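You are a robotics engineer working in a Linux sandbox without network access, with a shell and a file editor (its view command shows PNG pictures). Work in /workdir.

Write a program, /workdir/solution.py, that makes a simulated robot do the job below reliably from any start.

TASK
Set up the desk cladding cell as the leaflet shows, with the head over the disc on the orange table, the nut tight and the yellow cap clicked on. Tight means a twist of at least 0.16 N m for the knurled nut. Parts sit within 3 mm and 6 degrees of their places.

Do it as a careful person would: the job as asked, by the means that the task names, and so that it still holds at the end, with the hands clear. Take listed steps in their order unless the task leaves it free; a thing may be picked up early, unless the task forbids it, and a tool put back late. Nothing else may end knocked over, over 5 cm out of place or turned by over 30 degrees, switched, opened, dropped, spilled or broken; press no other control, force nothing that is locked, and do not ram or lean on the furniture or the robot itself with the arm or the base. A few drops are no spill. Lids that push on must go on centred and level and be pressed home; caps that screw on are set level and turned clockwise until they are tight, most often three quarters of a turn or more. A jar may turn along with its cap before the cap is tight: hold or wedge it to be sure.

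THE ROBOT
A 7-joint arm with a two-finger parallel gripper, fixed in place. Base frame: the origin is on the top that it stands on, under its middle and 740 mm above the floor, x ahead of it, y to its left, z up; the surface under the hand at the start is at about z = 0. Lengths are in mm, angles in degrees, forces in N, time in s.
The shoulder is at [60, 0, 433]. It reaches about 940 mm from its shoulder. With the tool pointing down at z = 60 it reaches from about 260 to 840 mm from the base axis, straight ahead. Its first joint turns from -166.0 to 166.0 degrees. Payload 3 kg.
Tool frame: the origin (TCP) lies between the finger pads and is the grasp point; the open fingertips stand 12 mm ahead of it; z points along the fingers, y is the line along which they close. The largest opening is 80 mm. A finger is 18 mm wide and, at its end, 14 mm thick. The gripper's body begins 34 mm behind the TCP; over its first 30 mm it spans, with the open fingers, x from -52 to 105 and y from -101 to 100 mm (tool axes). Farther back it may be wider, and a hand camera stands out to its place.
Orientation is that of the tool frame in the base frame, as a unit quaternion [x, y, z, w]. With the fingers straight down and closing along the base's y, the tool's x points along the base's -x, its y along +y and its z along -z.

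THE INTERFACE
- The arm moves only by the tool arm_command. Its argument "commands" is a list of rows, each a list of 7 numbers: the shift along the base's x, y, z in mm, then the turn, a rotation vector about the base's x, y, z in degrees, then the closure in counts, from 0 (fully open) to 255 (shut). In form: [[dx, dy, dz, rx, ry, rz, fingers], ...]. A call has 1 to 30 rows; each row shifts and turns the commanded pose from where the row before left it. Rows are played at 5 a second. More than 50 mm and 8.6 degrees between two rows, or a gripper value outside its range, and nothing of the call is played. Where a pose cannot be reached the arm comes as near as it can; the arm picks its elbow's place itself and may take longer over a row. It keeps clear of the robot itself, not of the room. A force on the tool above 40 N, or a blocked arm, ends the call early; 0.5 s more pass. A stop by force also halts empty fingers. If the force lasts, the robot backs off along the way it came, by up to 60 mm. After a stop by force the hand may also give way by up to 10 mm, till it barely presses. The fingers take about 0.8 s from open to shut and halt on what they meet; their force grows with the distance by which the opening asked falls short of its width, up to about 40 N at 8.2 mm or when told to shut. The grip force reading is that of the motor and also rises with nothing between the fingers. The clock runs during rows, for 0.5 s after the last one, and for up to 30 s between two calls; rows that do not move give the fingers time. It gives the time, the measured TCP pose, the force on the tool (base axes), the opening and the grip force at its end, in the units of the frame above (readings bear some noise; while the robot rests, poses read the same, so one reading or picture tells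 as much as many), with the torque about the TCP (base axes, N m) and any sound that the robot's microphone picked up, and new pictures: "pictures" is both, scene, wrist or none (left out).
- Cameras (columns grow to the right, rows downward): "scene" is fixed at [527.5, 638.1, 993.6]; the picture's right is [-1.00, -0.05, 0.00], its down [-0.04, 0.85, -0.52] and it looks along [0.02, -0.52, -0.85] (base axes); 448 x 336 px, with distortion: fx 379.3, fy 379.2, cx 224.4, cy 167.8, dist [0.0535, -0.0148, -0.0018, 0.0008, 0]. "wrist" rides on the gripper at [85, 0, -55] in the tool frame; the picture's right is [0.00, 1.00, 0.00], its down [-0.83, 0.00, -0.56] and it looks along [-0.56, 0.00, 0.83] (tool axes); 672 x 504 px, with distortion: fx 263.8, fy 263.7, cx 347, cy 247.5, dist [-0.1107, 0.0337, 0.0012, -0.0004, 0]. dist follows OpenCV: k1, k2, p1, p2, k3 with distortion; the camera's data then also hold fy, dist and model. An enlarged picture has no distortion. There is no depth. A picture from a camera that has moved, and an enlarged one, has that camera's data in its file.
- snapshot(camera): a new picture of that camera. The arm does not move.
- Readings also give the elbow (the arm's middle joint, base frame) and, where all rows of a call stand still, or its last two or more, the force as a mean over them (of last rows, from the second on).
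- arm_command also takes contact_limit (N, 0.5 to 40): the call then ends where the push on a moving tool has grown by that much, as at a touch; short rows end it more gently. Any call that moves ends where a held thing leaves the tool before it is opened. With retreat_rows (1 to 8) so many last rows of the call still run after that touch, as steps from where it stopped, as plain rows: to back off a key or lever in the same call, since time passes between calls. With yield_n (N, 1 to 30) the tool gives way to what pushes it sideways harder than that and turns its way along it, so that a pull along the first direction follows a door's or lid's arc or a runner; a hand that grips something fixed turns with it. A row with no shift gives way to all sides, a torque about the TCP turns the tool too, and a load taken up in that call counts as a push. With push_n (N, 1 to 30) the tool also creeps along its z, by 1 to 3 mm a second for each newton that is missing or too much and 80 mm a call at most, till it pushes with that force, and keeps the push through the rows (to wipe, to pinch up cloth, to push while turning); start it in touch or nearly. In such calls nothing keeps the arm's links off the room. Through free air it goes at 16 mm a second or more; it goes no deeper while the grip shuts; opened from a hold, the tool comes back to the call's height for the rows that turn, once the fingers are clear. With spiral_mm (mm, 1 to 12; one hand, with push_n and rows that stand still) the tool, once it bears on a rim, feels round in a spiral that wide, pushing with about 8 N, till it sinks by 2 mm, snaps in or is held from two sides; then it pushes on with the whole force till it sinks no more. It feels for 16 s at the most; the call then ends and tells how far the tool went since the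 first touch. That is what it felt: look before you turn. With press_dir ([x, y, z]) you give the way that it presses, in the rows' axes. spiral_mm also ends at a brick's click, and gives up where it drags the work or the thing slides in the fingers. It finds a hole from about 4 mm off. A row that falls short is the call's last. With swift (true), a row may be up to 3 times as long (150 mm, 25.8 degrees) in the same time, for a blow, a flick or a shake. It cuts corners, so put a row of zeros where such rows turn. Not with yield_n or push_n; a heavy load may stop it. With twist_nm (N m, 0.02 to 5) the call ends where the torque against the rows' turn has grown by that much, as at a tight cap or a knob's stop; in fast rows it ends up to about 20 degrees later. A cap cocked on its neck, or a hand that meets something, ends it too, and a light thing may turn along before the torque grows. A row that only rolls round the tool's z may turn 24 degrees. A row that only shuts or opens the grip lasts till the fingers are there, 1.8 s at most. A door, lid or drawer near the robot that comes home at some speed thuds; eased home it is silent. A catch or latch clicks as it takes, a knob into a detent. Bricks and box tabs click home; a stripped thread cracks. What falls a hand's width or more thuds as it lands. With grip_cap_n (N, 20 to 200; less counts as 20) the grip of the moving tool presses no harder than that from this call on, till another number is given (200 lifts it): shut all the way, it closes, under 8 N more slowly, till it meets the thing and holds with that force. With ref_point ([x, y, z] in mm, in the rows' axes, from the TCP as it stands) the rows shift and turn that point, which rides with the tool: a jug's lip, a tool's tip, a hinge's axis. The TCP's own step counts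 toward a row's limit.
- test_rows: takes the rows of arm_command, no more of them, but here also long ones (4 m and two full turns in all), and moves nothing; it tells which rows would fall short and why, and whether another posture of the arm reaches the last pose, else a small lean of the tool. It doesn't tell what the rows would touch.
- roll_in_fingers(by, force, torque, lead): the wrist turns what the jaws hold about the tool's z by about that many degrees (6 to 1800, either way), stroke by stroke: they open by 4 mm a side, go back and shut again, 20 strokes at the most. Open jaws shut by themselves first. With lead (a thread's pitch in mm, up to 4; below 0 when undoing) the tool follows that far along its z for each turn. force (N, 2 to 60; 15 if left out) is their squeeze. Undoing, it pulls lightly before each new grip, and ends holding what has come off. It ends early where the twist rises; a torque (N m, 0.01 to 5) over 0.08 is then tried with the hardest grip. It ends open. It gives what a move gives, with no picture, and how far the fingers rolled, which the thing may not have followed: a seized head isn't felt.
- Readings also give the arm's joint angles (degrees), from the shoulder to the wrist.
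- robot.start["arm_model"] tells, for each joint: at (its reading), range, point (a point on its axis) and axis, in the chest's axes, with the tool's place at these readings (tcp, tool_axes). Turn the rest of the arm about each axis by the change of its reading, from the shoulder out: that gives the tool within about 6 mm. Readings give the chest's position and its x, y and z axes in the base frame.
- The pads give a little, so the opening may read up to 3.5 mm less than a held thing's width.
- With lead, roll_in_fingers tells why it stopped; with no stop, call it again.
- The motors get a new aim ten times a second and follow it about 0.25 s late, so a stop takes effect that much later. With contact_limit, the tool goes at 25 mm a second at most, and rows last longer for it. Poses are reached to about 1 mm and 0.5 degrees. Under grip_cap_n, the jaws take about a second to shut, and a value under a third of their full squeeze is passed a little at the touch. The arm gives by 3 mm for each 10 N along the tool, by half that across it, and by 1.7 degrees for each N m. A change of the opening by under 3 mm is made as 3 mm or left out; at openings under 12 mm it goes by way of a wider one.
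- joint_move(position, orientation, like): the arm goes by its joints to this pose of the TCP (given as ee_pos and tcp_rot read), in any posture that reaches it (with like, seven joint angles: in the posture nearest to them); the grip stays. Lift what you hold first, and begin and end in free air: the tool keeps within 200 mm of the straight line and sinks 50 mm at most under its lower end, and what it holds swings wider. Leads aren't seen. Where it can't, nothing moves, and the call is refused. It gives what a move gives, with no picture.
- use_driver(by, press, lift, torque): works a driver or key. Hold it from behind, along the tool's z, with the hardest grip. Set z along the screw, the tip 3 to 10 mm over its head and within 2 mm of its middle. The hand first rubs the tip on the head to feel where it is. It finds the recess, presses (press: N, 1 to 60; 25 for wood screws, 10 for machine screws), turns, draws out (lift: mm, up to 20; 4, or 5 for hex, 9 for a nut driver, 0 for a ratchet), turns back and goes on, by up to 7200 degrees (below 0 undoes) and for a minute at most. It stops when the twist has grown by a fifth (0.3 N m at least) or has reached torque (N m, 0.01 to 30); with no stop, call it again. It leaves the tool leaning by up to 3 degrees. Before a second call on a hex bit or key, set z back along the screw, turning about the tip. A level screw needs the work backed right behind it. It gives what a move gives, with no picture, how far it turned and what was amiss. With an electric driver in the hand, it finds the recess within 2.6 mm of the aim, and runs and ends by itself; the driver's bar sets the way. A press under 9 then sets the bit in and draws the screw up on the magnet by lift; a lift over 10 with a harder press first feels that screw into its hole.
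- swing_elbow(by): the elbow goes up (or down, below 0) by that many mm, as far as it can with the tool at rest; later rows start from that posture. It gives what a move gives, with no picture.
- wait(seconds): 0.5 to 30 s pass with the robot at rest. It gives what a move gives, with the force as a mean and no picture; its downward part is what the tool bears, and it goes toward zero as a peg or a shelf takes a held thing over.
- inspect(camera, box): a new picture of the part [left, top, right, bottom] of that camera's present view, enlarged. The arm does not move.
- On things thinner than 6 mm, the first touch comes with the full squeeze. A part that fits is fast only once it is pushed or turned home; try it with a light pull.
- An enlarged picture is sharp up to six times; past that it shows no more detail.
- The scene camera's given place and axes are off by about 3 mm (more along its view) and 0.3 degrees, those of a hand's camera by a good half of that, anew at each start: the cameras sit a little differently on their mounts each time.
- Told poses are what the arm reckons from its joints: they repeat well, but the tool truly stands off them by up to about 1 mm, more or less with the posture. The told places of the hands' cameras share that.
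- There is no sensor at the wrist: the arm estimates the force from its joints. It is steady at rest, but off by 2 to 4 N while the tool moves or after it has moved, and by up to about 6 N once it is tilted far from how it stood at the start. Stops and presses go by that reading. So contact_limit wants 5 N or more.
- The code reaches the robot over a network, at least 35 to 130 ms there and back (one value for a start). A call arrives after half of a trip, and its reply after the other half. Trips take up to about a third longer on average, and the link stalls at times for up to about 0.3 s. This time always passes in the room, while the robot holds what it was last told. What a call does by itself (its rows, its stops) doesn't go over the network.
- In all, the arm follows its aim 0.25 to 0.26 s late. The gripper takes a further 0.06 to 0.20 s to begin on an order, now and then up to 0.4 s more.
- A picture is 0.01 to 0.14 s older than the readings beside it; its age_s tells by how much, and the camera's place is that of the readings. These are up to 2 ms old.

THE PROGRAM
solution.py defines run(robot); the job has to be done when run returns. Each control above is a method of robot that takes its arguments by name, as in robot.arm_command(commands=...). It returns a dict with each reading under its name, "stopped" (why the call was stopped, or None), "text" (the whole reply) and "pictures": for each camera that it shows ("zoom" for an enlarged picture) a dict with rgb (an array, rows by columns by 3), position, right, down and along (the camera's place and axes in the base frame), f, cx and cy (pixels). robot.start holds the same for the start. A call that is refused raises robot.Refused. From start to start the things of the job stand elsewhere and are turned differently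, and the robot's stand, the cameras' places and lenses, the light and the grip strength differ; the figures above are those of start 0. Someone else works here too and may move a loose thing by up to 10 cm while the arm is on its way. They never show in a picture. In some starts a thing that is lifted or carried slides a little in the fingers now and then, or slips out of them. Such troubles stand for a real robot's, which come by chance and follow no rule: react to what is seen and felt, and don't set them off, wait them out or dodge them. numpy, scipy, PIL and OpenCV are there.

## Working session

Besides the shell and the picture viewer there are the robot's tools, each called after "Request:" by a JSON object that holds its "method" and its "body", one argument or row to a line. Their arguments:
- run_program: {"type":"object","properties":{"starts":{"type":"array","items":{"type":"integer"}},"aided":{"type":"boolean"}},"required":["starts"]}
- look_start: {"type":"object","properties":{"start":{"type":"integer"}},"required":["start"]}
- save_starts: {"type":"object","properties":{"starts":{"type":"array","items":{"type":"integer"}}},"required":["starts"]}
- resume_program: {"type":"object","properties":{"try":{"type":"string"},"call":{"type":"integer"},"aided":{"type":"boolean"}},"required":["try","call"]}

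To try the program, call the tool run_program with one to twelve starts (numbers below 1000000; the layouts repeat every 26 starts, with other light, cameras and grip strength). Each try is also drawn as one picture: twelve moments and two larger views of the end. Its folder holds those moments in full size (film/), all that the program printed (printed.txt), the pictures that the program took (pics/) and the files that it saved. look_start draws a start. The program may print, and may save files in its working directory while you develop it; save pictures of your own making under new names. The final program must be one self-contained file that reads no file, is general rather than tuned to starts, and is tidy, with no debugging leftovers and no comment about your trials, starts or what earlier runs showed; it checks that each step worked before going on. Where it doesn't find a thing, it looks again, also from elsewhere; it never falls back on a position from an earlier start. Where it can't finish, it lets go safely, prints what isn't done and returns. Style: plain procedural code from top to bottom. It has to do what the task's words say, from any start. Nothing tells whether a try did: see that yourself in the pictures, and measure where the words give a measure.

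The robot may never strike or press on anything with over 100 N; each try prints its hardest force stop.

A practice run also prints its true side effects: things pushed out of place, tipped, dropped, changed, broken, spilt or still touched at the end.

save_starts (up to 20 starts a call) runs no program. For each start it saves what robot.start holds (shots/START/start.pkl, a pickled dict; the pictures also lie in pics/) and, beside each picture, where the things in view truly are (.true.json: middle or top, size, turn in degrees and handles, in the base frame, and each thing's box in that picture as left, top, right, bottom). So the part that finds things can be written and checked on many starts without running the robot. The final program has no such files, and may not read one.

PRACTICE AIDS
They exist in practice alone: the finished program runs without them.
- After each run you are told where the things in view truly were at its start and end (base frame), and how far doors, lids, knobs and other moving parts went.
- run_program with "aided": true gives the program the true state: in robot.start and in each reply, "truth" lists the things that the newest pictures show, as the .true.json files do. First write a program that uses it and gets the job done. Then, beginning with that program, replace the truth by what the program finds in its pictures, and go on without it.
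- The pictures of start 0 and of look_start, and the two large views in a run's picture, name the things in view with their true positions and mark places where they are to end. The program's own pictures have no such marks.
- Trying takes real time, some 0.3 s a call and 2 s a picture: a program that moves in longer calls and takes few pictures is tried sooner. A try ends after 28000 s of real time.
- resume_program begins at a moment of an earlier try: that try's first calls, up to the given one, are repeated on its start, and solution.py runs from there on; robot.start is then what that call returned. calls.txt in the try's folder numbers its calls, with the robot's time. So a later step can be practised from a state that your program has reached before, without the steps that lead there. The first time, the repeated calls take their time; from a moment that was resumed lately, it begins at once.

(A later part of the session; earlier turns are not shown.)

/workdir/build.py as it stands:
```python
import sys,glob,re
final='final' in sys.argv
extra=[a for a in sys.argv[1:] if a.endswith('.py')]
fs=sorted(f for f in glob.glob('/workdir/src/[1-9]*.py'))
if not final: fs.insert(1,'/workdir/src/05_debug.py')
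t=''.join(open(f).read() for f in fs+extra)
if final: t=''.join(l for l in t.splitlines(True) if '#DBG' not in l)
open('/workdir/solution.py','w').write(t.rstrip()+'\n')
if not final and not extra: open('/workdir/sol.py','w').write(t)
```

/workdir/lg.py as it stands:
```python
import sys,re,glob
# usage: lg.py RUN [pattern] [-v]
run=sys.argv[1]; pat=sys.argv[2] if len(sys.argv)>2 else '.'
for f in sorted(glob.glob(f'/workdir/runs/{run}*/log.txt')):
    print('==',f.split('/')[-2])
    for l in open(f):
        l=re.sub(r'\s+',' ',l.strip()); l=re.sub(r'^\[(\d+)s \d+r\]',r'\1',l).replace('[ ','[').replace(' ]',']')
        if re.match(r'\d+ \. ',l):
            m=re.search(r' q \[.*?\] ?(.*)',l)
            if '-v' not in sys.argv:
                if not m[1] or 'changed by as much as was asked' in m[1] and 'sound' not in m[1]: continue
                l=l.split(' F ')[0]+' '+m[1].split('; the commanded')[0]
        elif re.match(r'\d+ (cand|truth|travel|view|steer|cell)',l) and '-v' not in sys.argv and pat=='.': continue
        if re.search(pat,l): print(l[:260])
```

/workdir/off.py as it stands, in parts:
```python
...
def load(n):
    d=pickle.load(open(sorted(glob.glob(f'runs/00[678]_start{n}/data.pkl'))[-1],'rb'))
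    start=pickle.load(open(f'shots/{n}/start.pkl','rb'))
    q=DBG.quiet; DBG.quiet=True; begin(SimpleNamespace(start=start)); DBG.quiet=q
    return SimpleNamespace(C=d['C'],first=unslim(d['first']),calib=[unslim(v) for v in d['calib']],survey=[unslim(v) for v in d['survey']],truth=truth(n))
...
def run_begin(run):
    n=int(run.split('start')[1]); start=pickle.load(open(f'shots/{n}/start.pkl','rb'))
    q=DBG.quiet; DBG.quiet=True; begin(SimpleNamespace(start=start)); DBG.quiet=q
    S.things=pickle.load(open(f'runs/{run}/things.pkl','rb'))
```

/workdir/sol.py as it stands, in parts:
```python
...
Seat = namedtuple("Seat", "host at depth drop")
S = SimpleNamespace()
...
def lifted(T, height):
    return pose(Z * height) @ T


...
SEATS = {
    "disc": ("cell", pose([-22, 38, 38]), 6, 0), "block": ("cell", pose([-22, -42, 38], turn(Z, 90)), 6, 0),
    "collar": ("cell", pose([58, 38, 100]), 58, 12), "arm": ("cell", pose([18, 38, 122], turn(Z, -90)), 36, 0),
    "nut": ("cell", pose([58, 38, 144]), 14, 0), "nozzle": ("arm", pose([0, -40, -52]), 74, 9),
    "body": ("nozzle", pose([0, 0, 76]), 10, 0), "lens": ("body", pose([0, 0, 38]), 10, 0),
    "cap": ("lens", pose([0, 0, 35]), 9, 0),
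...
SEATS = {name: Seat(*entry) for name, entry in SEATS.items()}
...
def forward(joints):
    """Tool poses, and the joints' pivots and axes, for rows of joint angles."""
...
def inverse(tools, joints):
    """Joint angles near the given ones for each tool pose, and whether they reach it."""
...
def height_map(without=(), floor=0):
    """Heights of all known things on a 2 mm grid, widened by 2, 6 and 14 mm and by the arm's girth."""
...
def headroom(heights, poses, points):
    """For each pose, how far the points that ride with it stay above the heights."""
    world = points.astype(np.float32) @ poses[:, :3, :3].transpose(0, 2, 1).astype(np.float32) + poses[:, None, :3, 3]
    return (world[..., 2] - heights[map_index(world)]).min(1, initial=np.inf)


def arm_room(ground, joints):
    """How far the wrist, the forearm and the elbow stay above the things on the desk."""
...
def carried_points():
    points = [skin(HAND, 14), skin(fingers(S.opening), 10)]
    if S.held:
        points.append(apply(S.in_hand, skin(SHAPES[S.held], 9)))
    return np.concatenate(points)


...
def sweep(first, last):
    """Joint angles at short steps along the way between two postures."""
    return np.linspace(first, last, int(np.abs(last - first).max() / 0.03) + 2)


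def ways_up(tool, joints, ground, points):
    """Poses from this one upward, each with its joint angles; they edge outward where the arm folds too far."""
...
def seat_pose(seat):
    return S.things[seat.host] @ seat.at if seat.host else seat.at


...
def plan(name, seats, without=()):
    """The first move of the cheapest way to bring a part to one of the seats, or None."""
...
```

```bash
cd /workdir; cat src/80_job.py off.py t4.py flt.py; ls runs; ls runs/011_start0 | head -30; ls tmp
```

```text
# ---------------------------------------------------------------- looking round

def look_for_cell():
    ground = height_map(floor=270)
    spots = [orange_spot(view) for view in S.cameras.values()] + [np.array([550, y, 0]) for y in (0, 300, -300)]
    for spot in spots:
        if spot is not None:
            look_down(spot, 480, ground)
            found = find_cell(make_view(S.robot.snapshot(camera="wrist")["pictures"]["wrist"]))
            if found:
                return levelled(found.T, found.T[:3, 3])
    raise Trouble("the cell is nowhere to be seen")


def calibrate_camera():
    """Looks at the cell from four sides; that tells how the camera sits on the hand, and where the cell is."""
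    ground, cell = height_map(), S.things["cell"]
    tools = np.array([pose([*cell[:2, 3], 300], turn(Z, yaw) @ DOWN) for yaw in range(0, 360, 15)])
    joints, effort = postures(tools, ground)
    first = np.argmin(effort + 3 * np.abs(joints[:, 6] + np.pi))
    travel(tools[first], joints[first], ground)
    views = []
    for quarter in range(4):
        if quarter:
            by_joints(S.aim @ pose(rotation=turn(Z, 90)), S.joints + np.eye(7)[6] * np.pi / 2)
        views.append(close_up(outline("cell", cell)))
    result = fit("cell", cell, views, [20, 20, 0.3, 0.3, 0.3, 5], 12, mount_doubt=2.5)
    log("calibration", result.share, result.mount_error, (S.mount @ nudge(result.mount_error))[:3, 3])  #DBG
    S.mount_error = result.mount_error
    update("cell", levelled(lifted(result.T, -result.T[2, 3]), result.T[:3, 3] * [1, 1, 0]))


def views_of_desk(shift=0):
    ground, views = height_map(floor=100), []
    for x, y in (80, -20), (80, 200), (80, 420), (-170, 420), (-170, 200), (-170, -20):
        look_down(apply(S.things["cell"], [x + shift, y + shift, 0]), 480, ground)
        views.append(overview())
    return views


def find_parts(views, spot, spread):
    """Checks the loose parts against the views, and searches round a spot for those that are not in their places."""
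    for name in "arm", "body", "nozzle", "cap", "nut", "lens", "disc", "block", "collar":
        if name not in S.things:
            found = search(name, views, spot, spread)
            if found:
                S.things[name] = found.T


def survey():
    cell = look_for_cell()
    S.things.update({name: cell for name in FIXED}, leaflet=cell @ pose([170, 320, 0], turn(Y, 27)))
    for name, seat in zip(["guard"] + PANELS, IN_RACK):
        S.things[name], S.seated[name] = seat_pose(seat), seat
    calibrate_camera()
    views = views_of_desk()
    del S.things["leaflet"]
    S.things["leaflet"] = find_leaflet(views)
    find_parts(views, apply(S.things["cell"], [-20, 190, 0]), 432)
    dump("things", S.things)  #DBG


def look_again(name):
    """Finds a part anew: first round where it was last, then all over the desk."""
    forget(name)
    spot = S.tool[:3, 3] * [1, 1, 0]
    look_down(spot, 400, height_map(floor=100))
    find_parts([overview()], spot, 200)
    for shift in 0, 60:
        if name not in S.things:
            find_parts(views_of_desk(shift), apply(S.things["cell"], [-20, 190, 0]), 432)
    if name not in S.things:
        raise Trouble(f"the {name} is nowhere to be seen")


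# ---------------------------------------------------------------- the job

def recover(move):
    """After a mishap: puts back what is still held, and takes the hand up."""
    if S.held and S.opening < 1.5:
        forget(S.held)
        S.held = None
    line(lifted(S.tool, 60), stride=15)
    if S.held:
        put(move, SimpleNamespace(**{**vars(move.source), "seat": Seat(None, move.source.seat.at, 0, 0)}))


def set_aside(name):
    bring(name, stopovers(name, height_map([name]))[0], False)


def make_way(name, seat):
    for other in LOOSE:
        near = other in S.things and np.linalg.norm((S.things[other] - S.things[name])[:3, 3]) < 170
        if near and other != name and other not in S.seated and plan(name, [seat], [other]):
            return set_aside(other)
    push(name)


def bring(name, seat, clear_way=True):
    """Brings a part to a seat, by way of stopovers if need be, and tries again after mishaps."""
    for _ in range(9):
        if name not in S.things:
            look_again(name)
        move = plan(name, [seat])
        try:
            if not move:
                make_way(name, seat) if clear_way else push(name)
                continue
            take(move)
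            put(move, move.target)
            if move.target.seat is seat:
                return
        except Trouble as trouble:
            print("Trying again:", trouble)
            log("TROUBLE", trouble)  #DBG
            recover(move)
    raise Trouble(f"the {name} could not be put in its place")


def run(robot):
    begin(robot)
    try:
        survey()
        for name in LOOSE + PANELS[:2]:
            if name == "arm":
                for other in filter(hemmed_in_later, LOOSE[4:]):
                    set_aside(other)
            bring(name, SEATS[name])
        bring("guard", IN_RACK[1])
        for name in "panel 3", "guard":
            bring(name, SEATS[name])
    except Trouble as trouble:
        print("Not done:", trouble)
import glob, json, pickle, time, sys
import sol
from sol import *
NAMES={'workpiece disc':'disc','small die block':'block','height collar':'collar','head arm':'arm','knurled nut':'nut','powder nozzle':'nozzle','head body':'body','lens barrel':'lens','yellow dust cap':'cap','gold spatter guard':'guard','leaflet':'leaflet'}
DBG.file=sys.stdout; DBG.save=False
def unslim(d):
    v=SimpleNamespace(**d); v.soft=cv2.GaussianBlur(v.rgb.astype(np.float32)+20,(0,0),0.8); v.level=np.percentile(v.soft.mean(2),75); v.mask=None; return v
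def truth(n):
    out={}
    for cam in 'scene','wrist':
        j=json.load(open(f'shots/{n}/pics/000_{cam}.true.json'))
        for t in (j['things'] if isinstance(j,dict) else j):
            if t['name'] in NAMES: out[NAMES[t['name']]]=t
    return out
def load(n):
    d=pickle.load(open(sorted(glob.glob(f'runs/00[678]_start{n}/data.pkl'))[-1],'rb'))
    start=pickle.load(open(f'shots/{n}/start.pkl','rb'))
    q=DBG.quiet; DBG.quiet=True; begin(SimpleNamespace(start=start)); DBG.quiet=q
    return SimpleNamespace(C=d['C'],first=unslim(d['first']),calib=[unslim(v) for v in d['calib']],survey=[unslim(v) for v in d['survey']],truth=truth(n))
def draw(view,items,scale=1):
    im=cv2.resize(view.rgb[...,::-1].copy(),None,fx=scale,fy=scale,interpolation=cv2.INTER_CUBIC)
    for name,T in items.items():
        if name=='stand': continue
        P,_=edges_in_view(view,name,T)
        for u,v in np.round((project(view,apply(T,P))+.5)*scale-.5).astype(int): im[v,u]=(0,255,0); im[min(v+1,im.shape[0]-1),u]=(255,0,255)
    return im
STARTS=[0,1,2,3,4,5,7,8,9,10,12,15,17]
def prep(n):
    d=load(n); S.things['cell']=d.C
    r=fit('cell',d.C,d.calib,[20,20,.3,.3,.3,5],12,mount_doubt=2.5); C=r.T; S.mount_error=r.mount_error
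    C=pose([*C[:2,3],0],turn(Z,np.degrees(np.arctan2(C[1,0],C[0,0]))))
    for k in 'cell','plate','rack','holder': S.things[k]=C
    for k,T in zip(['guard']+PANELS,RACK_SLOTS): S.things[k]=C@T
    for v in d.survey+[d.first]: v.T=v.told@nudge(S.mount_error)
    d.C=C; return d
def true_pose(name,t):
    R=turn(Z,t['yaw'])@turn(X,t['tilt'])
    return pose(np.array(t['centre'])-R@middle(SHAPES[name]),R)

def run_view(run,k,opening=80):
    f=glob.glob(f'runs/{run}/pics/{k:03d}_*.json')[0]; j=json.load(open(f)); j['rgb']=cv2.imread(f[:-4]+'png')[...,::-1]
    S.opening=opening; return make_view(j,'scene' not in f)
def run_begin(run):
    n=int(run.split('start')[1]); start=pickle.load(open(f'shots/{n}/start.pkl','rb'))
    q=DBG.quiet; DBG.quiet=True; begin(SimpleNamespace(start=start)); DBG.quiet=q
    S.things=pickle.load(open(f'runs/{run}/things.pkl','rb'))
from off import *
for n in [int(a) for a in sys.argv[1:]]:
    start=pickle.load(open(f'shots/{n}/start.pkl','rb')); DBG.quiet=True; begin(SimpleNamespace(start=start)); DBG.quiet=False
    S.things=pickle.load(open(f'tmp/things{n}.pkl','rb')); print('== start',n)
    for k,s in zip(['guard']+PANELS,IN_RACK): S.seated[k]=s
    def bring(name,seats):
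        for _ in range(6):
            m=plan(name,seats)
            if m is None:
                print('   NO PLAN',name)
                for o in LOOSE:
                    if o!=name and o not in S.seated and np.linalg.norm(S.things[o][:3,3]-S.things[name][:3,3])<170 and plan(name,seats,[o]):
                        print('   blocker',o); bring(o,stopovers(o,height_map([o]))[:1]); break
                else:
                    t=time.time(); p=plan_push(name) if name in LOOSE else None; print('   push time',round(time.time()-t,1))
                    if p: S.things[name]=pose((p[1][:3,3]-p[0][:3,3])*.9)@S.things[name]; continue
                    print('   STUCK',name)
                    S.things[name]=seat_pose(seats[0]); S.seated[name]=seats[0]; return
                continue
            S.things[name]=seat_pose(m.target.seat)@(m.target.stance if name not in SHEETS else np.eye(4)); S.seated.pop(name,0)
            if m.target.seat.host: S.seated[name]=m.target.seat
            if any(m.target.seat is s for s in seats): return
    for name in LOOSE+PANELS[:2]:
        if name=='arm':
            for o in LOOSE[4:]:
                if hemmed_in_later(o): print('   hemmed',o); bring(o,stopovers(o,height_map([o]))[:1])
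        if name in S.things: bring(name,[SEATS[name]])
    bring('guard',[IN_RACK[1]])
    for name in 'panel 3','guard': bring(name,[SEATS[name]])
import sys,re
for l in sys.stdin:
    l=re.sub(r'^\[.*?r\] ','',l.rstrip()); m=re.search(r'cost (\S+)',l)
    if m and float(m[1])<2.6 and 'stopover' not in l: continue
    print(re.sub(r'\s+',' ',l.replace('plan ','').replace(' final','').replace(' drop 0.0','')))
002_start1
003_start1
004_start1
005_start1
006_start0
006_start4
006_start5
006_start8
007_start1
007_start10
007_start12
007_start13
007_start15
007_start17
007_start2
007_start3
007_start7
007_start9
008_start0
009_start0
010_start0
010_start2
011_start0
011_start2
calls.txt
film
film.png
log.txt
pics
printed.txt
solution.py
things.pkl
view001.pkl
view002.pkl
view003.pkl
view004.pkl
view005.pkl
view006.pkl
view007.pkl
view008.pkl
view009.pkl
view010.pkl
view011.pkl
view012.pkl
view013.pkl
view014.pkl
view015.pkl
view016.pkl
view017.pkl
view018.pkl
view019.pkl
view020.pkl
view021.pkl
view022.pkl
a.txt
b.txt
m.png
m2.png
s0.png
s1.png
s10.png
s12.png
s15.png
s17.png
s2.png
s3.png
s4.png
s5.png
s7.png
s8.png
s9.png
things0.pkl
things1.pkl
things10.pkl
things11.pkl
things12.pkl
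things13.pkl
things14.pkl
things15.pkl
things16.pkl
things17.pkl
things18.pkl
things19.pkl
things2.pkl
things3.pkl
things4.pkl
things5.pkl
things6.pkl
things7.pkl
things8.pkl
things9.pkl
```

View /workdir/runs/011_start2/film.png

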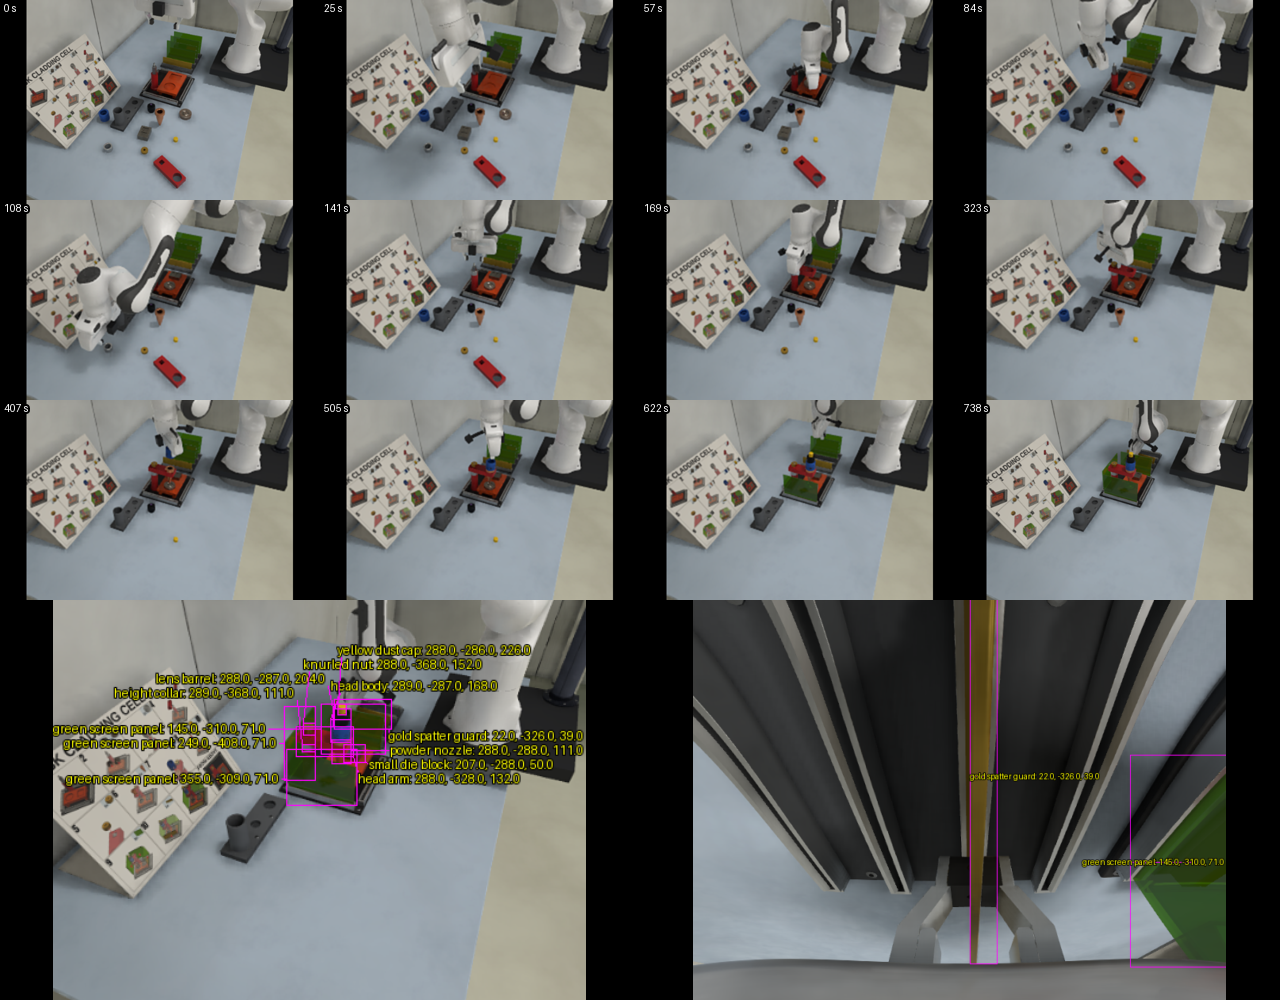

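```bash
cd /workdir; python3 lg.py 011_start0 'TROUBLE|plan|travel|grip' | head -20; python3 lg.py 011_start2 'TROUBLE|plan|short|seated' | cut -c1-170 | head -70
```

```text
== 011_start0
0 travel 0 0 to [518.26 61.48 404.7] q [7. -4. 0. 124. 2. 75. 6.]
2 travel 0 0 to [466.57 24.42 300.] q [3. -11. -0. 153. 0. 38. -177.]
16 travel 0 0 to [511.12 -110.05 404.7] q [-22. -10. 3. 133. 18. 63. 62.]
19 travel 0 0 to [666.39 45.81 404.7] q [-3. 12. 4. 108. 17. 61. 82.]
21 travel 0 0 to [821.66 201.67 404.7] q [9. 50. 4. 48. 13. 79. 99.]
23 travel 0 0 to [691.43 398.56 404.7] q [27. 45. 3. 56. 13. 84. 72.]
26 travel 0 0 to [554.86 290.32 404.7] q [27. 14. 1. 102. 7. 78. 26.]
29 travel 0 0 to [379.15 181.35 404.7] q [31. -20. -0. 142. -4. 74. -12.]
31 plan disc to cell final cost 0.0 0.0 0.0 grip [0. 0. 17.] leans [0, 0] askew [0, 0] drop 0.0
42 travel 0 0 to [572.06 158.49 89.96] q [17. 36. -0. 126. -0. 17. -169.]
53 grip disc 55.6 54.7 [-0.6 -0.6 0.6]
54 travel 2 1 to [478.55 69.18 119.56] q [9. 22. 1. 149. 0. 9. -81.]
70 plan block to cell final cost 0.6 0.23 0.36 grip [0. 0. 18.] leans [10, 10] askew [0, 0] drop 0.0
72 travel 1 1 to [788.92 308.91 90.97] q [20. 71. 3. 58. 4. 43. -39.]
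84 grip block 56 56.0 [0.1 -1. 0.1]
86 TROUBLE there is no clear way for the arm
88 travel 0 1 to [789.05 309.12 76.18] q [20. 73. 3. 57. 4. 43. -39.]
99 plan block to cell final cost 0.6 0.23 0.36 grip [0. 0. 18.] leans [10, 10] askew [0, 0] drop 0.0
101 travel 1 0 to [789.26 308.97 90.54] q [20. 71. 3. 58. 4. 43. -39.]
== 011_start2
29 plan disc to cell final cost 0.0 0.0 0.0 grip [0. 0. 17.] leans [0, 0] askew [0, 0] drop 0.0
61 short -0.35 off [-0.01 0.14] [1.3 -0.6 -2.4]
64 seated disc 0.88 0.32
64 plan block to cell final cost 1.96 1.45 0.5 grip [0. 0. 18.] leans [10, 10] askew [0, 0] drop 0.0
96 short -0.38 off [0.12 0.21] [0.4 -1. -0.4]
98 seated block 0.7 0.37
98 plan collar to cell final cost 0.65 0.01 0.64 grip [0. 0. 19.] leans [0, 0] askew [0, 0] drop 6.4
135 short -1.73 off [0.84 0.39] [3.8 0.6 2.9]
138 seated collar 1.17 0.34
138 plan arm to cell final cost 0.0 0.0 0.0 grip [0. 10. 13.] leans [0, 0] askew [0, 0] drop 0.0
166 short 18.36 off [0.6 0.] [0.6 -0.7 -1.]
172 seated arm 1.63 1.66
172 plan nut to cell final cost 0.0 0.0 0.0 grip [0. 0. 11.5] leans [0, 0] askew [0, 0] drop 0.0
197 short 0.26 off [0.16 0.62] [-0.1 -0.2 4.6]
349 seated nut 1.45 0.5
349 plan nozzle to arm final cost 0.19 0.0 0.19 grip [0. 0. 85.] leans [0, 2] askew [0, -1] drop 0.0
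383 short -0.05 off [0.33 -0.39] [-0.8 -0.7 -1.6]
386 seated nozzle 1.04 0.45
386 plan body to nozzle final cost 0.45 0.22 0.23 grip [0. 0. 36.] leans [9, 10] askew [0, 0] drop 0.0
414 short 2.6 off [-0.43 0.56] [-0.5 0.1 1.8]
436 seated body 1.48 3.64
436 TROUBLE the body does not sit right
437 plan body to nozzle final cost 0.37 0.14 0.24 grip [0. 0. 36.] leans [6, 10] askew [0, 0] drop 0.0
457 short 2.52 off [0.55 -0.27] [0.1 1.2 2.8]
477 seated body 3.06 1.36
477 TROUBLE the body does not sit right
479 plan body to nozzle final cost 0.35 0.22 0.13 grip [0. 0. 36.] leans [1, 0] askew [0, 0] drop 0.0
502 short 2.35 off [0.4 -0.73] [-0.4 0.5 1.9]
505 seated body 1.18 0.79
505 plan lens to body final cost 0.18 0.01 0.17 grip [0. 0. 27.] leans [0, 1] askew [0, -1] drop 0.0
531 short 1.33 off [0.1 -0.33] [-1.4 1.9 6.5]
534 seated lens 0.99 1.31
534 plan cap to lens final cost 1.42 0.0 1.42 grip [0. 0. 11.5] leans [0, 1] askew [0, -1] drop 0.0
558 short -0.88 off [-0.37 -0.1] [1. -0.1 2.]
565 seated cap 1.4 0.78
565 plan panel 1 to plate final cost 1.99 0.23 0.0 grip [30. 0. 121.] leans [0, 0] askew [0, 0] drop 0.0
603 short 1.01 off [0.73 -0.01] [0.4 0.9 3.9]
606 seated panel 1 1.36 0.43
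606 plan panel 2 to plate final cost 1.04 0.24 0.4 grip [10. 0. 107.] leans [10, 10] askew [0, 0] drop 0.0
641 short -1.17 off [-0.95 -0.91] [0.9 -3.2 -0.6]
644 seated panel 2 1.05 1.07
644 plan guard to rack final cost 0.49 0.25 0.24 grip [0. 0. 34.] leans [10, 10] askew [0, 0] drop 0.0
675 short 0.27 off [0.07 0.15] [0.5 0. 3.9]
678 seated guard 1.0 0.21
678 plan panel 3 to plate final cost 0.67 0.25 0.42 grip [0. 0. 107.] leans [10, 10] askew [0, 0] drop 0.0
709 short -1.09 off [0.61 -0.33] [-0.3 -0.5 0.6]
712 seated panel 3 0.69 0.29
712 plan guard to plate final cost 3.38 0.08 2.5 grip [20. 0. 34.] leans [0, 0] askew [0, 0] drop 0.0
730 TROUBLE there is no clear way for the arm
```

```bash
cd /workdir; python3 build.py; cat > t10.py <<'EOF'
from off import *
run=sys.argv[1]; name=sys.argv[2]; vn=int(sys.argv[3])
run_begin(run)
d=pickle.load(open(f'runs/{run}/view{vn:03d}.pkl','rb'))
S.things=d['things']; S.seated={k:Seat(*v) for k,v in d['seated'].items()}
m=plan(name,[SEATS[name]])
tool=S.things[name]@m.source.stance@m.hold
S.held=name; S.in_hand=np.linalg.inv(m.hold); S.opening=m.width
S.tool=lifted(tool,m.source.seat.depth+12); S.joints=inverse(S.tool[None],m.source.joints[None])[0][0]
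goal=lifted(seat_pose(m.target.seat)@m.target.stance,m.target.seat.depth+55)@m.hold
q=inverse(goal[None],m.target.joints[None])[0][0]
g=height_map(); pts=carried_points()
ups,downs=ways_up(S.tool,S.joints,g,pts),ways_up(goal,q,g,pts)
for w in ups+downs: print(w[0][:3,3],np.degrees(w[1]).round())
for i,j in sorted(np.ndindex(len(ups), len(downs)), key=sum):
    path = sweep(ups[i][1], downs[j][1]); poses=forward(path)[0]
    h=headroom(g.roomy, poses, pts); a=arm_room(g,path)
    print(i,j,a.min().round(),a.argmin(),h.min().round(),h.argmin(),len(path))
EOF
python3 lg.py 011_start0 'view|grip' | head -30 | tail -8; python3 lg.py 011_start2 'view [0-9]|plan guard' | tail -6
```

```text
29 view 12
31 view offset [0.33 -1.42 -1.02]
31 view 13
31 plan disc to cell final cost 0.0 0.0 0.0 grip [0. 0. 17.] leans [0, 0] askew [0, 0] drop 0.0
47 view offset [0.32 -1.41 -0.65]
47 view 14
49 view offset [0.47 -1.42 -1.01]
49 view 15
712 view 88
712 plan guard to plate final cost 3.38 0.08 2.5 grip [20. 0. 34.] leans [0, 0] askew [0, 0] drop 0.0
723 view 89
725 view 90
733 view 91
735 view 92
```

```bash
cd /workdir; python3 t10.py 011_start0 block 19 | head -60; python3 t10.py 011_start2 guard 90 | head -100
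```

```text
[0s 0r] plan block to cell final cost 0.6 0.23 0.36 grip [ 0.  0. 18.] leans [10, 10] askew [0, 0] drop 0.0
[788.92 308.91  62.97] [ 20.  75.   3.  55.   4.  43. -39.]
[788.92 308.91 107.97] [ 20.  68.   3.  60.   4.  44. -39.]
[788.92 308.91 152.97] [ 20.  62.   3.  64.   4.  46. -39.]
[788.92 308.91 197.97] [ 20.  57.   3.  66.   4.  48. -38.]
[788.92 308.91 242.97] [ 20.  53.   3.  67.   4.  52. -38.]
[788.92 308.91 287.97] [ 20.  50.   3.  66.   4.  56. -38.]
[788.92 308.91 332.97] [ 20.  47.   3.  64.   4.  61. -37.]
[788.92 308.91 377.97] [ 20.  46.   3.  60.   4.  66. -37.]
[788.92 308.91 422.97] [ 20.  46.   3.  54.   4.  73. -36.]
[788.92 308.91 467.97] [ 20.  48.   3.  43.   4.  81. -36.]
[421.63  13.52 120.07] [-22.  21.  16. 162. -14.  -9. -39.]
[421.63  13.52 165.07] [-47.  12.  40. 165. -16.  -1. -37.]
0 0 53.0 38 -84.0 48 64
0 1 99.0 46 -34.0 10 66
1 0 67.0 36 -77.0 45 61
1 1 99.0 41 -13.0 48 62
2 0 80.0 35 -70.0 43 59
2 1 99.0 37 -9.0 53 60
3 0 91.0 35 -65.0 45 57
3 1 99.0 34 -8.0 52 59
4 0 99.0 41 -61.0 48 57
4 1 99.0 32 -7.0 52 59
5 0 99.0 39 -59.0 50 57
5 1 99.0 30 -6.0 52 59
6 0 99.0 38 -58.0 52 59
6 1 99.0 28 -4.0 53 60
7 0 99.0 39 -56.0 54 61
7 1 99.0 28 -3.0 56 63
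8 0 99.0 41 -56.0 58 65
8 1 99.0 30 -2.0 59 66
9 0 99.0 47 -55.0 64 71
9 1 99.0 35 -2.0 66 73
[0s 8r] plan guard to plate final cost 3.4 0.1 2.5 grip [20.  0. 34.] leans [1, 0] askew [0, 0] drop 0.0
[  22.69 -346.28   84.7 ] [-95.  26.  -1. 159.  -1.  -4.  -5.]
[  22.69 -346.28  129.7 ] [-95.  15.  -1. 162.  -1.   3.  -5.]
[  22.69 -346.28  174.7 ] [-95.   4.  -1. 164.  -1.  12.  -5.]
[  22.69 -346.28  219.7 ] [-95.  -6.  -1. 165.  -1.  21.  -5.]
[  22.69 -346.28  264.7 ] [-95. -16.  -1. 165.  -1.  31.  -6.]
[  22.69 -346.28  309.7 ] [-95. -23.  -1. 163.  -1.  41.  -6.]
[  22.69 -346.28  354.7 ] [-95. -30.  -1. 160.  -1.  50.  -6.]
[  22.69 -346.28  399.7 ] [-95. -34.  -1. 156.  -1.  58.  -6.]
[  22.69 -346.28  444.7 ] [-95. -37.  -1. 151.  -1.  66.  -6.]
[ 229.36 -211.82  116.42] [-64.  18.  25. 169.  53. -10.  88.]
0 0 72.0 30 -78.0 13 56
1 0 83.0 48 -55.0 46 56
2 0 88.0 48 -53.0 52 56
3 0 88.0 51 -50.0 51 56
4 0 90.0 51 -43.0 48 56
5 0 75.0 50 -94.0 41 56
6 0 77.0 50 -96.0 43 56
7 0 78.0 50 -106.0 43 56
8 0 73.0 52 -110.0 45 56
```

```bash
cd /workdir; python3 - <<'EOF'
import json
j=json.load(open('shots/2/pics/000_scene.true.json'))
for t in (j['things'] if isinstance(j,dict) else j): print({k:v for k,v in t.items() if k!='box'})
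EOF
python3 lg.py 011_start2 'host|held|part|short|truth|view [0-9]|spiral' | awk '$1>=349 && $1<=440' | cut -c1-200
```

```text
{'name': 'workpiece disc', 'centre': [402.0, -166.0, 9.0], 'size': [56.0, 56.0, 18.0], 'yaw': -6.0, 'tilt': 0, 'foot_top_z': [0.0, 18.0]}
{'name': 'small die block', 'centre': [574.0, -287.0, 12.0], 'size': [44.0, 56.0, 24.0], 'yaw': 97.0, 'tilt': 0, 'foot_top_z': [0.0, 24.0]}
{'name': 'height collar', 'centre': [693.0, -389.0, 11.0], 'size': [34.0, 34.0, 22.0], 'yaw': -151.0, 'tilt': 0, 'foot_top_z': [0.0, 22.0]}
{'name': 'head arm', 'centre': [692.0, -130.0, 11.0], 'size': [44.0, 124.0, 22.0], 'yaw': 156.0, 'tilt': 0, 'foot_top_z': [0.0, 22.0]}
{'name': 'powder nozzle', 'centre': [498.0, -250.0, 43.0], 'size': [42.0, 42.0, 86.0], 'yaw': 4.0, 'tilt': 0, 'foot_top_z': [0.0, 86.0]}
{'name': 'head body', 'centre': [565.0, -487.0, 24.0], 'size': [44.0, 44.0, 48.0], 'yaw': -104.0, 'tilt': 0, 'foot_top_z': [0.0, 48.0]}
{'name': 'lens barrel', 'centre': [437.0, -319.0, 22.0], 'size': [36.0, 36.0, 44.0], 'yaw': -7.0, 'tilt': 0, 'foot_top_z': [0.0, 44.0]}
{'name': 'green screen panel', 'centre': [-33.0, -325.0, 69.0], 'size': [170.0, 4.0, 125.0], 'yaw': -90.0, 'tilt': 0, 'foot_top_z': [6.0, 131.0]}
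{'name': 'green screen panel', 'centre': [-89.0, -325.0, 69.0], 'size': [170.0, 4.0, 125.0], 'yaw': -90.0, 'tilt': 0, 'foot_top_z': [6.0, 131.0]}
{'name': 'green screen panel', 'centre': [23.0, -325.0, 69.0], 'size': [170.0, 4.0, 125.0], 'yaw': -90.0, 'tilt': 0, 'foot_top_z': [6.0, 131.0]}
{'name': 'gold spatter guard', 'centre': [79.0, -325.0, 32.0], 'size': [170.0, 4.0, 52.0], 'yaw': -90.0, 'tilt': 0, 'foot_top_z': [6.0, 58.0]}
{'name': 'knurled nut', 'centre': [648.0, -251.0, 8.0], 'size': [28.0, 28.0, 15.0], 'yaw': 144.0, 'tilt': 0, 'foot_top_z': [0.0, 15.0]}
{'name': 'yellow dust cap', 'centre': [550.0, -158.0, 8.0], 'size': [19.0, 19.0, 16.0], 'yaw': 143.0, 'tilt': 0, 'foot_top_z': [0.0, 16.0]}
349 view 38
349 part nut share 0.74 0.76 moved [0.53 1.28 -0.41] [0.21 0.45 0.01]
356 view 39
356 part nozzle share 0.65 0.66 moved [0.06 0.78 -0.8] [0.41 0.08 -0.01]
359 view 40
359 part nozzle share 0.65 0.65 moved [0.16 -0.03 0.08] [-0. -0. -0.01]
364 truth powder nozzle [497.0, -250.0, 85.0] yaw 4.0 tilt 0
366 truth powder nozzle [288.0, -290.0, 241.0] yaw 35.0 tilt 2
366 view 41
366 held nozzle share 0.61 moved [0.12 0.15 -0.03] [-0.09 0.28 0.]
366 host arm share 0.7 moved [0.5 1.78 0.52] [0.75 0.54 -0.49]
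368 truth powder nozzle [289.0, -289.0, 198.0] yaw 35.0 tilt 0
368 view 42
368 held nozzle share 0.64 moved [0.13 0.02 -0.13] [-0.04 0.04 0.]
368 host arm share 0.7 moved [-0.79 -0.52 -0.02] [-0.03 0.56 -0.21]
369 truth powder nozzle [289.0, -288.0, 195.0] yaw 35.0 tilt 0
370 truth powder nozzle [289.0, -288.0, 192.0] yaw 35.0 tilt 0
371 truth powder nozzle [290.0, -289.0, 189.0] yaw 35.0 tilt 0
377 truth powder nozzle [290.0, -289.0, 144.0] yaw 35.0 tilt 0
383 truth powder nozzle [290.0, -289.0, 112.0] yaw 35.0 tilt 1
383 short -0.05 off [0.33 -0.39] [-0.8 -0.7 -1.6]
386 view 43
386 part nozzle share 0.53 0.55 moved [0.89 -0.26 -0.49] [0.21 -0.39 -0.01]
394 view 44
394 part body share 0.72 0.73 moved [0.01 -0.41 -0.78] [-0.23 0.05 -0.01]
397 view 45
397 part body share 0.73 0.73 moved [-0.01 -0.24 -0.34] [0.32 0.01 0.01]
403 truth head body [566.0, -487.0, 67.0] yaw -104.0 tilt 0
405 truth head body [446.0, -425.0, 189.0] yaw -91.0 tilt 0
407 truth head body [289.0, -288.0, 234.0] yaw -78.0 tilt 1
407 view 46
407 held body share 0.63 moved [0.13 0.02 -0.57] [-0.01 0.11 -0.]
407 host nozzle share 0.53 moved [0.49 -0.53 -1.56] [0.39 0.11 0.01]
409 truth head body [290.0, -289.0, 190.0] yaw -78.0 tilt 1
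409 view 47
409 held body share 0.64 moved [0.03 0. -0.01] [0.05 0. 0.01]
409 host nozzle share 0.55 moved [0.14 -0.24 -0.7] [0.31 0.18 0.]
410 truth head body [290.0, -289.0, 185.0] yaw -78.0 tilt 1
411 truth head body [291.0, -290.0, 182.0] yaw -78.0 tilt 1
412 truth head body [290.0, -289.0, 179.0] yaw -78.0 tilt 1
414 truth head body [290.0, -289.0, 169.0] yaw -78.0 tilt 1
414 short 2.6 off [-0.43 0.56] [-0.5 0.1 1.8]
431 truth powder nozzle [287.0, -288.0, 111.0] yaw 41.0 tilt 2
431 truth head body [286.0, -286.0, 168.0] yaw -79.0 tilt 2
431 after spiral [-4.55 4.08 0.7]
436 view 48
436 part body share 0.37 0.37 moved [-1.06 1.3 0.12] [-2.62 -2.53 -0.03]
```

```bash
cd /workdir; grep -n -A6 "snap" runs/011_start2/log.txt | cut -c1-420 | head -12; echo; grep -n "twist" runs/011_start2/log.txt | cut -c1-520 | tail -3; grep -n "rolled" runs/011_start2/log.txt | cut -c1-400 | head -3; python3 - <<'EOF'
import pickle
for n in 0,2,5:
    s=pickle.load(open(f'/workdir/shots/{n}/start.pkl','rb')); print(s['arm_model']['range'])
EOF
```

```text
656:[561s 551r]    . [289.4, -286.4, 230.2] F [0.3, -1.0, 3.7] op 18.4 23.7 q [ -47   -6   -5  162   -2   23 -169] heard: snap stopped in row 10: the force on the tool changed by as much as was asked; the commanded pose now lies on the row's line, as far along as the tool got
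657-[561s 551r]       truth yellow dust cap [289.0, -286.0, 226.0] yaw 169.0 tilt 1
658-[561s 551r] : [[1.0, 0.0, 0.0001], [0.0, 1.0, -0.0001], [-0.0001, 0.0001, 1.0]]
659:heard: snap
660-stopped in row 10: the force on the tool changed by as much as was asked; the commanded pose now lies on the row's line, as far along as the tool got ['stopped', 'text', 'time', 'ee_pos', 'tcp_rot', 'force', 'moment', 'opening', 'grip_force', 'joint angles', 'elbow', "joints allow a turn about the tool's z of", 'chest position', 'chest axes', 'heard', 'stopped in row 10', 'truth', 'pictures']
661-[563s 553r]    . [289.4, -286.4, 230.5] F [0.5, -1.6, 0.4] op 30.4 0.0 q [ -47   -6   -5  162   -2   23 -169]
662-[565s 554r]    . [287.7, -285.2, 289.7] F [-1.0, 1.1, -2.2] op 30.4 0.1 q [ -47  -17   -5  162   -3   36 -168]
663-[565s 555r]       view offset [ 0.4   1.05 -0.83]
664-[565s 555r]       view 68
665-[565s 555r] part cap share 0.83 0.85 moved [-0.62 -0.74  1.01] [-0.77  0.09 -0.01]

339:[347s 335r]    . [287.6, -367.8, 162.1] F [0.3, 0.8, -0.3] op 41.2 0.0 q [-27  17 -26 149  25  17  13] fingers rolled: 118.0 strokes: 3 stopped: the twist at the wrist rose to the torque asked for
343:stopped: the twist at the wrist rose to the torque asked for ['stopped', 'text', 'time', 'ee_pos', 'tcp_rot', 'force', 'mean force', 'moment', 'opening', 'grip_force', 'joint angles', 'elbow', 'chest position', 'chest axes', 'fingers rolled', 'strokes', 'truth', 'pictures']
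329:[261s 257r]    . [287.5, -368.0, 164.0] F [0.2, -1.7, 0.3] op 41.2 0.1 q [ -5  23 -45 147  46  22 109] fingers rolled: 1160.0 strokes: 7
332:fingers rolled: 1160.0
333:strokes: 7 ['stopped', 'text', 'time', 'ee_pos', 'tcp_rot', 'force', 'mean force', 'moment', 'opening', 'grip_force', 'joint angles', 'elbow', 'chest position', 'chest axes', 'fingers rolled', 'strokes', 'truth', 'pictures']
[[-164.0, 164.0], [-99.0, 99.0], [-164.0, 164.0], [6.0, 174.0], [-164.0, 164.0], [-33.0, 179.0], [-209.0, 119.0]]
[[-164.0, 164.0], [-99.0, 99.0], [-164.0, 164.0], [6.0, 174.0], [-164.0, 164.0], [-33.0, 179.0], [-209.0, 119.0]]
[[-164.0, 164.0], [-99.0, 99.0], [-164.0, 164.0], [6.0, 174.0], [-164.0, 164.0], [-33.0, 179.0], [-209.0, 119.0]]
```

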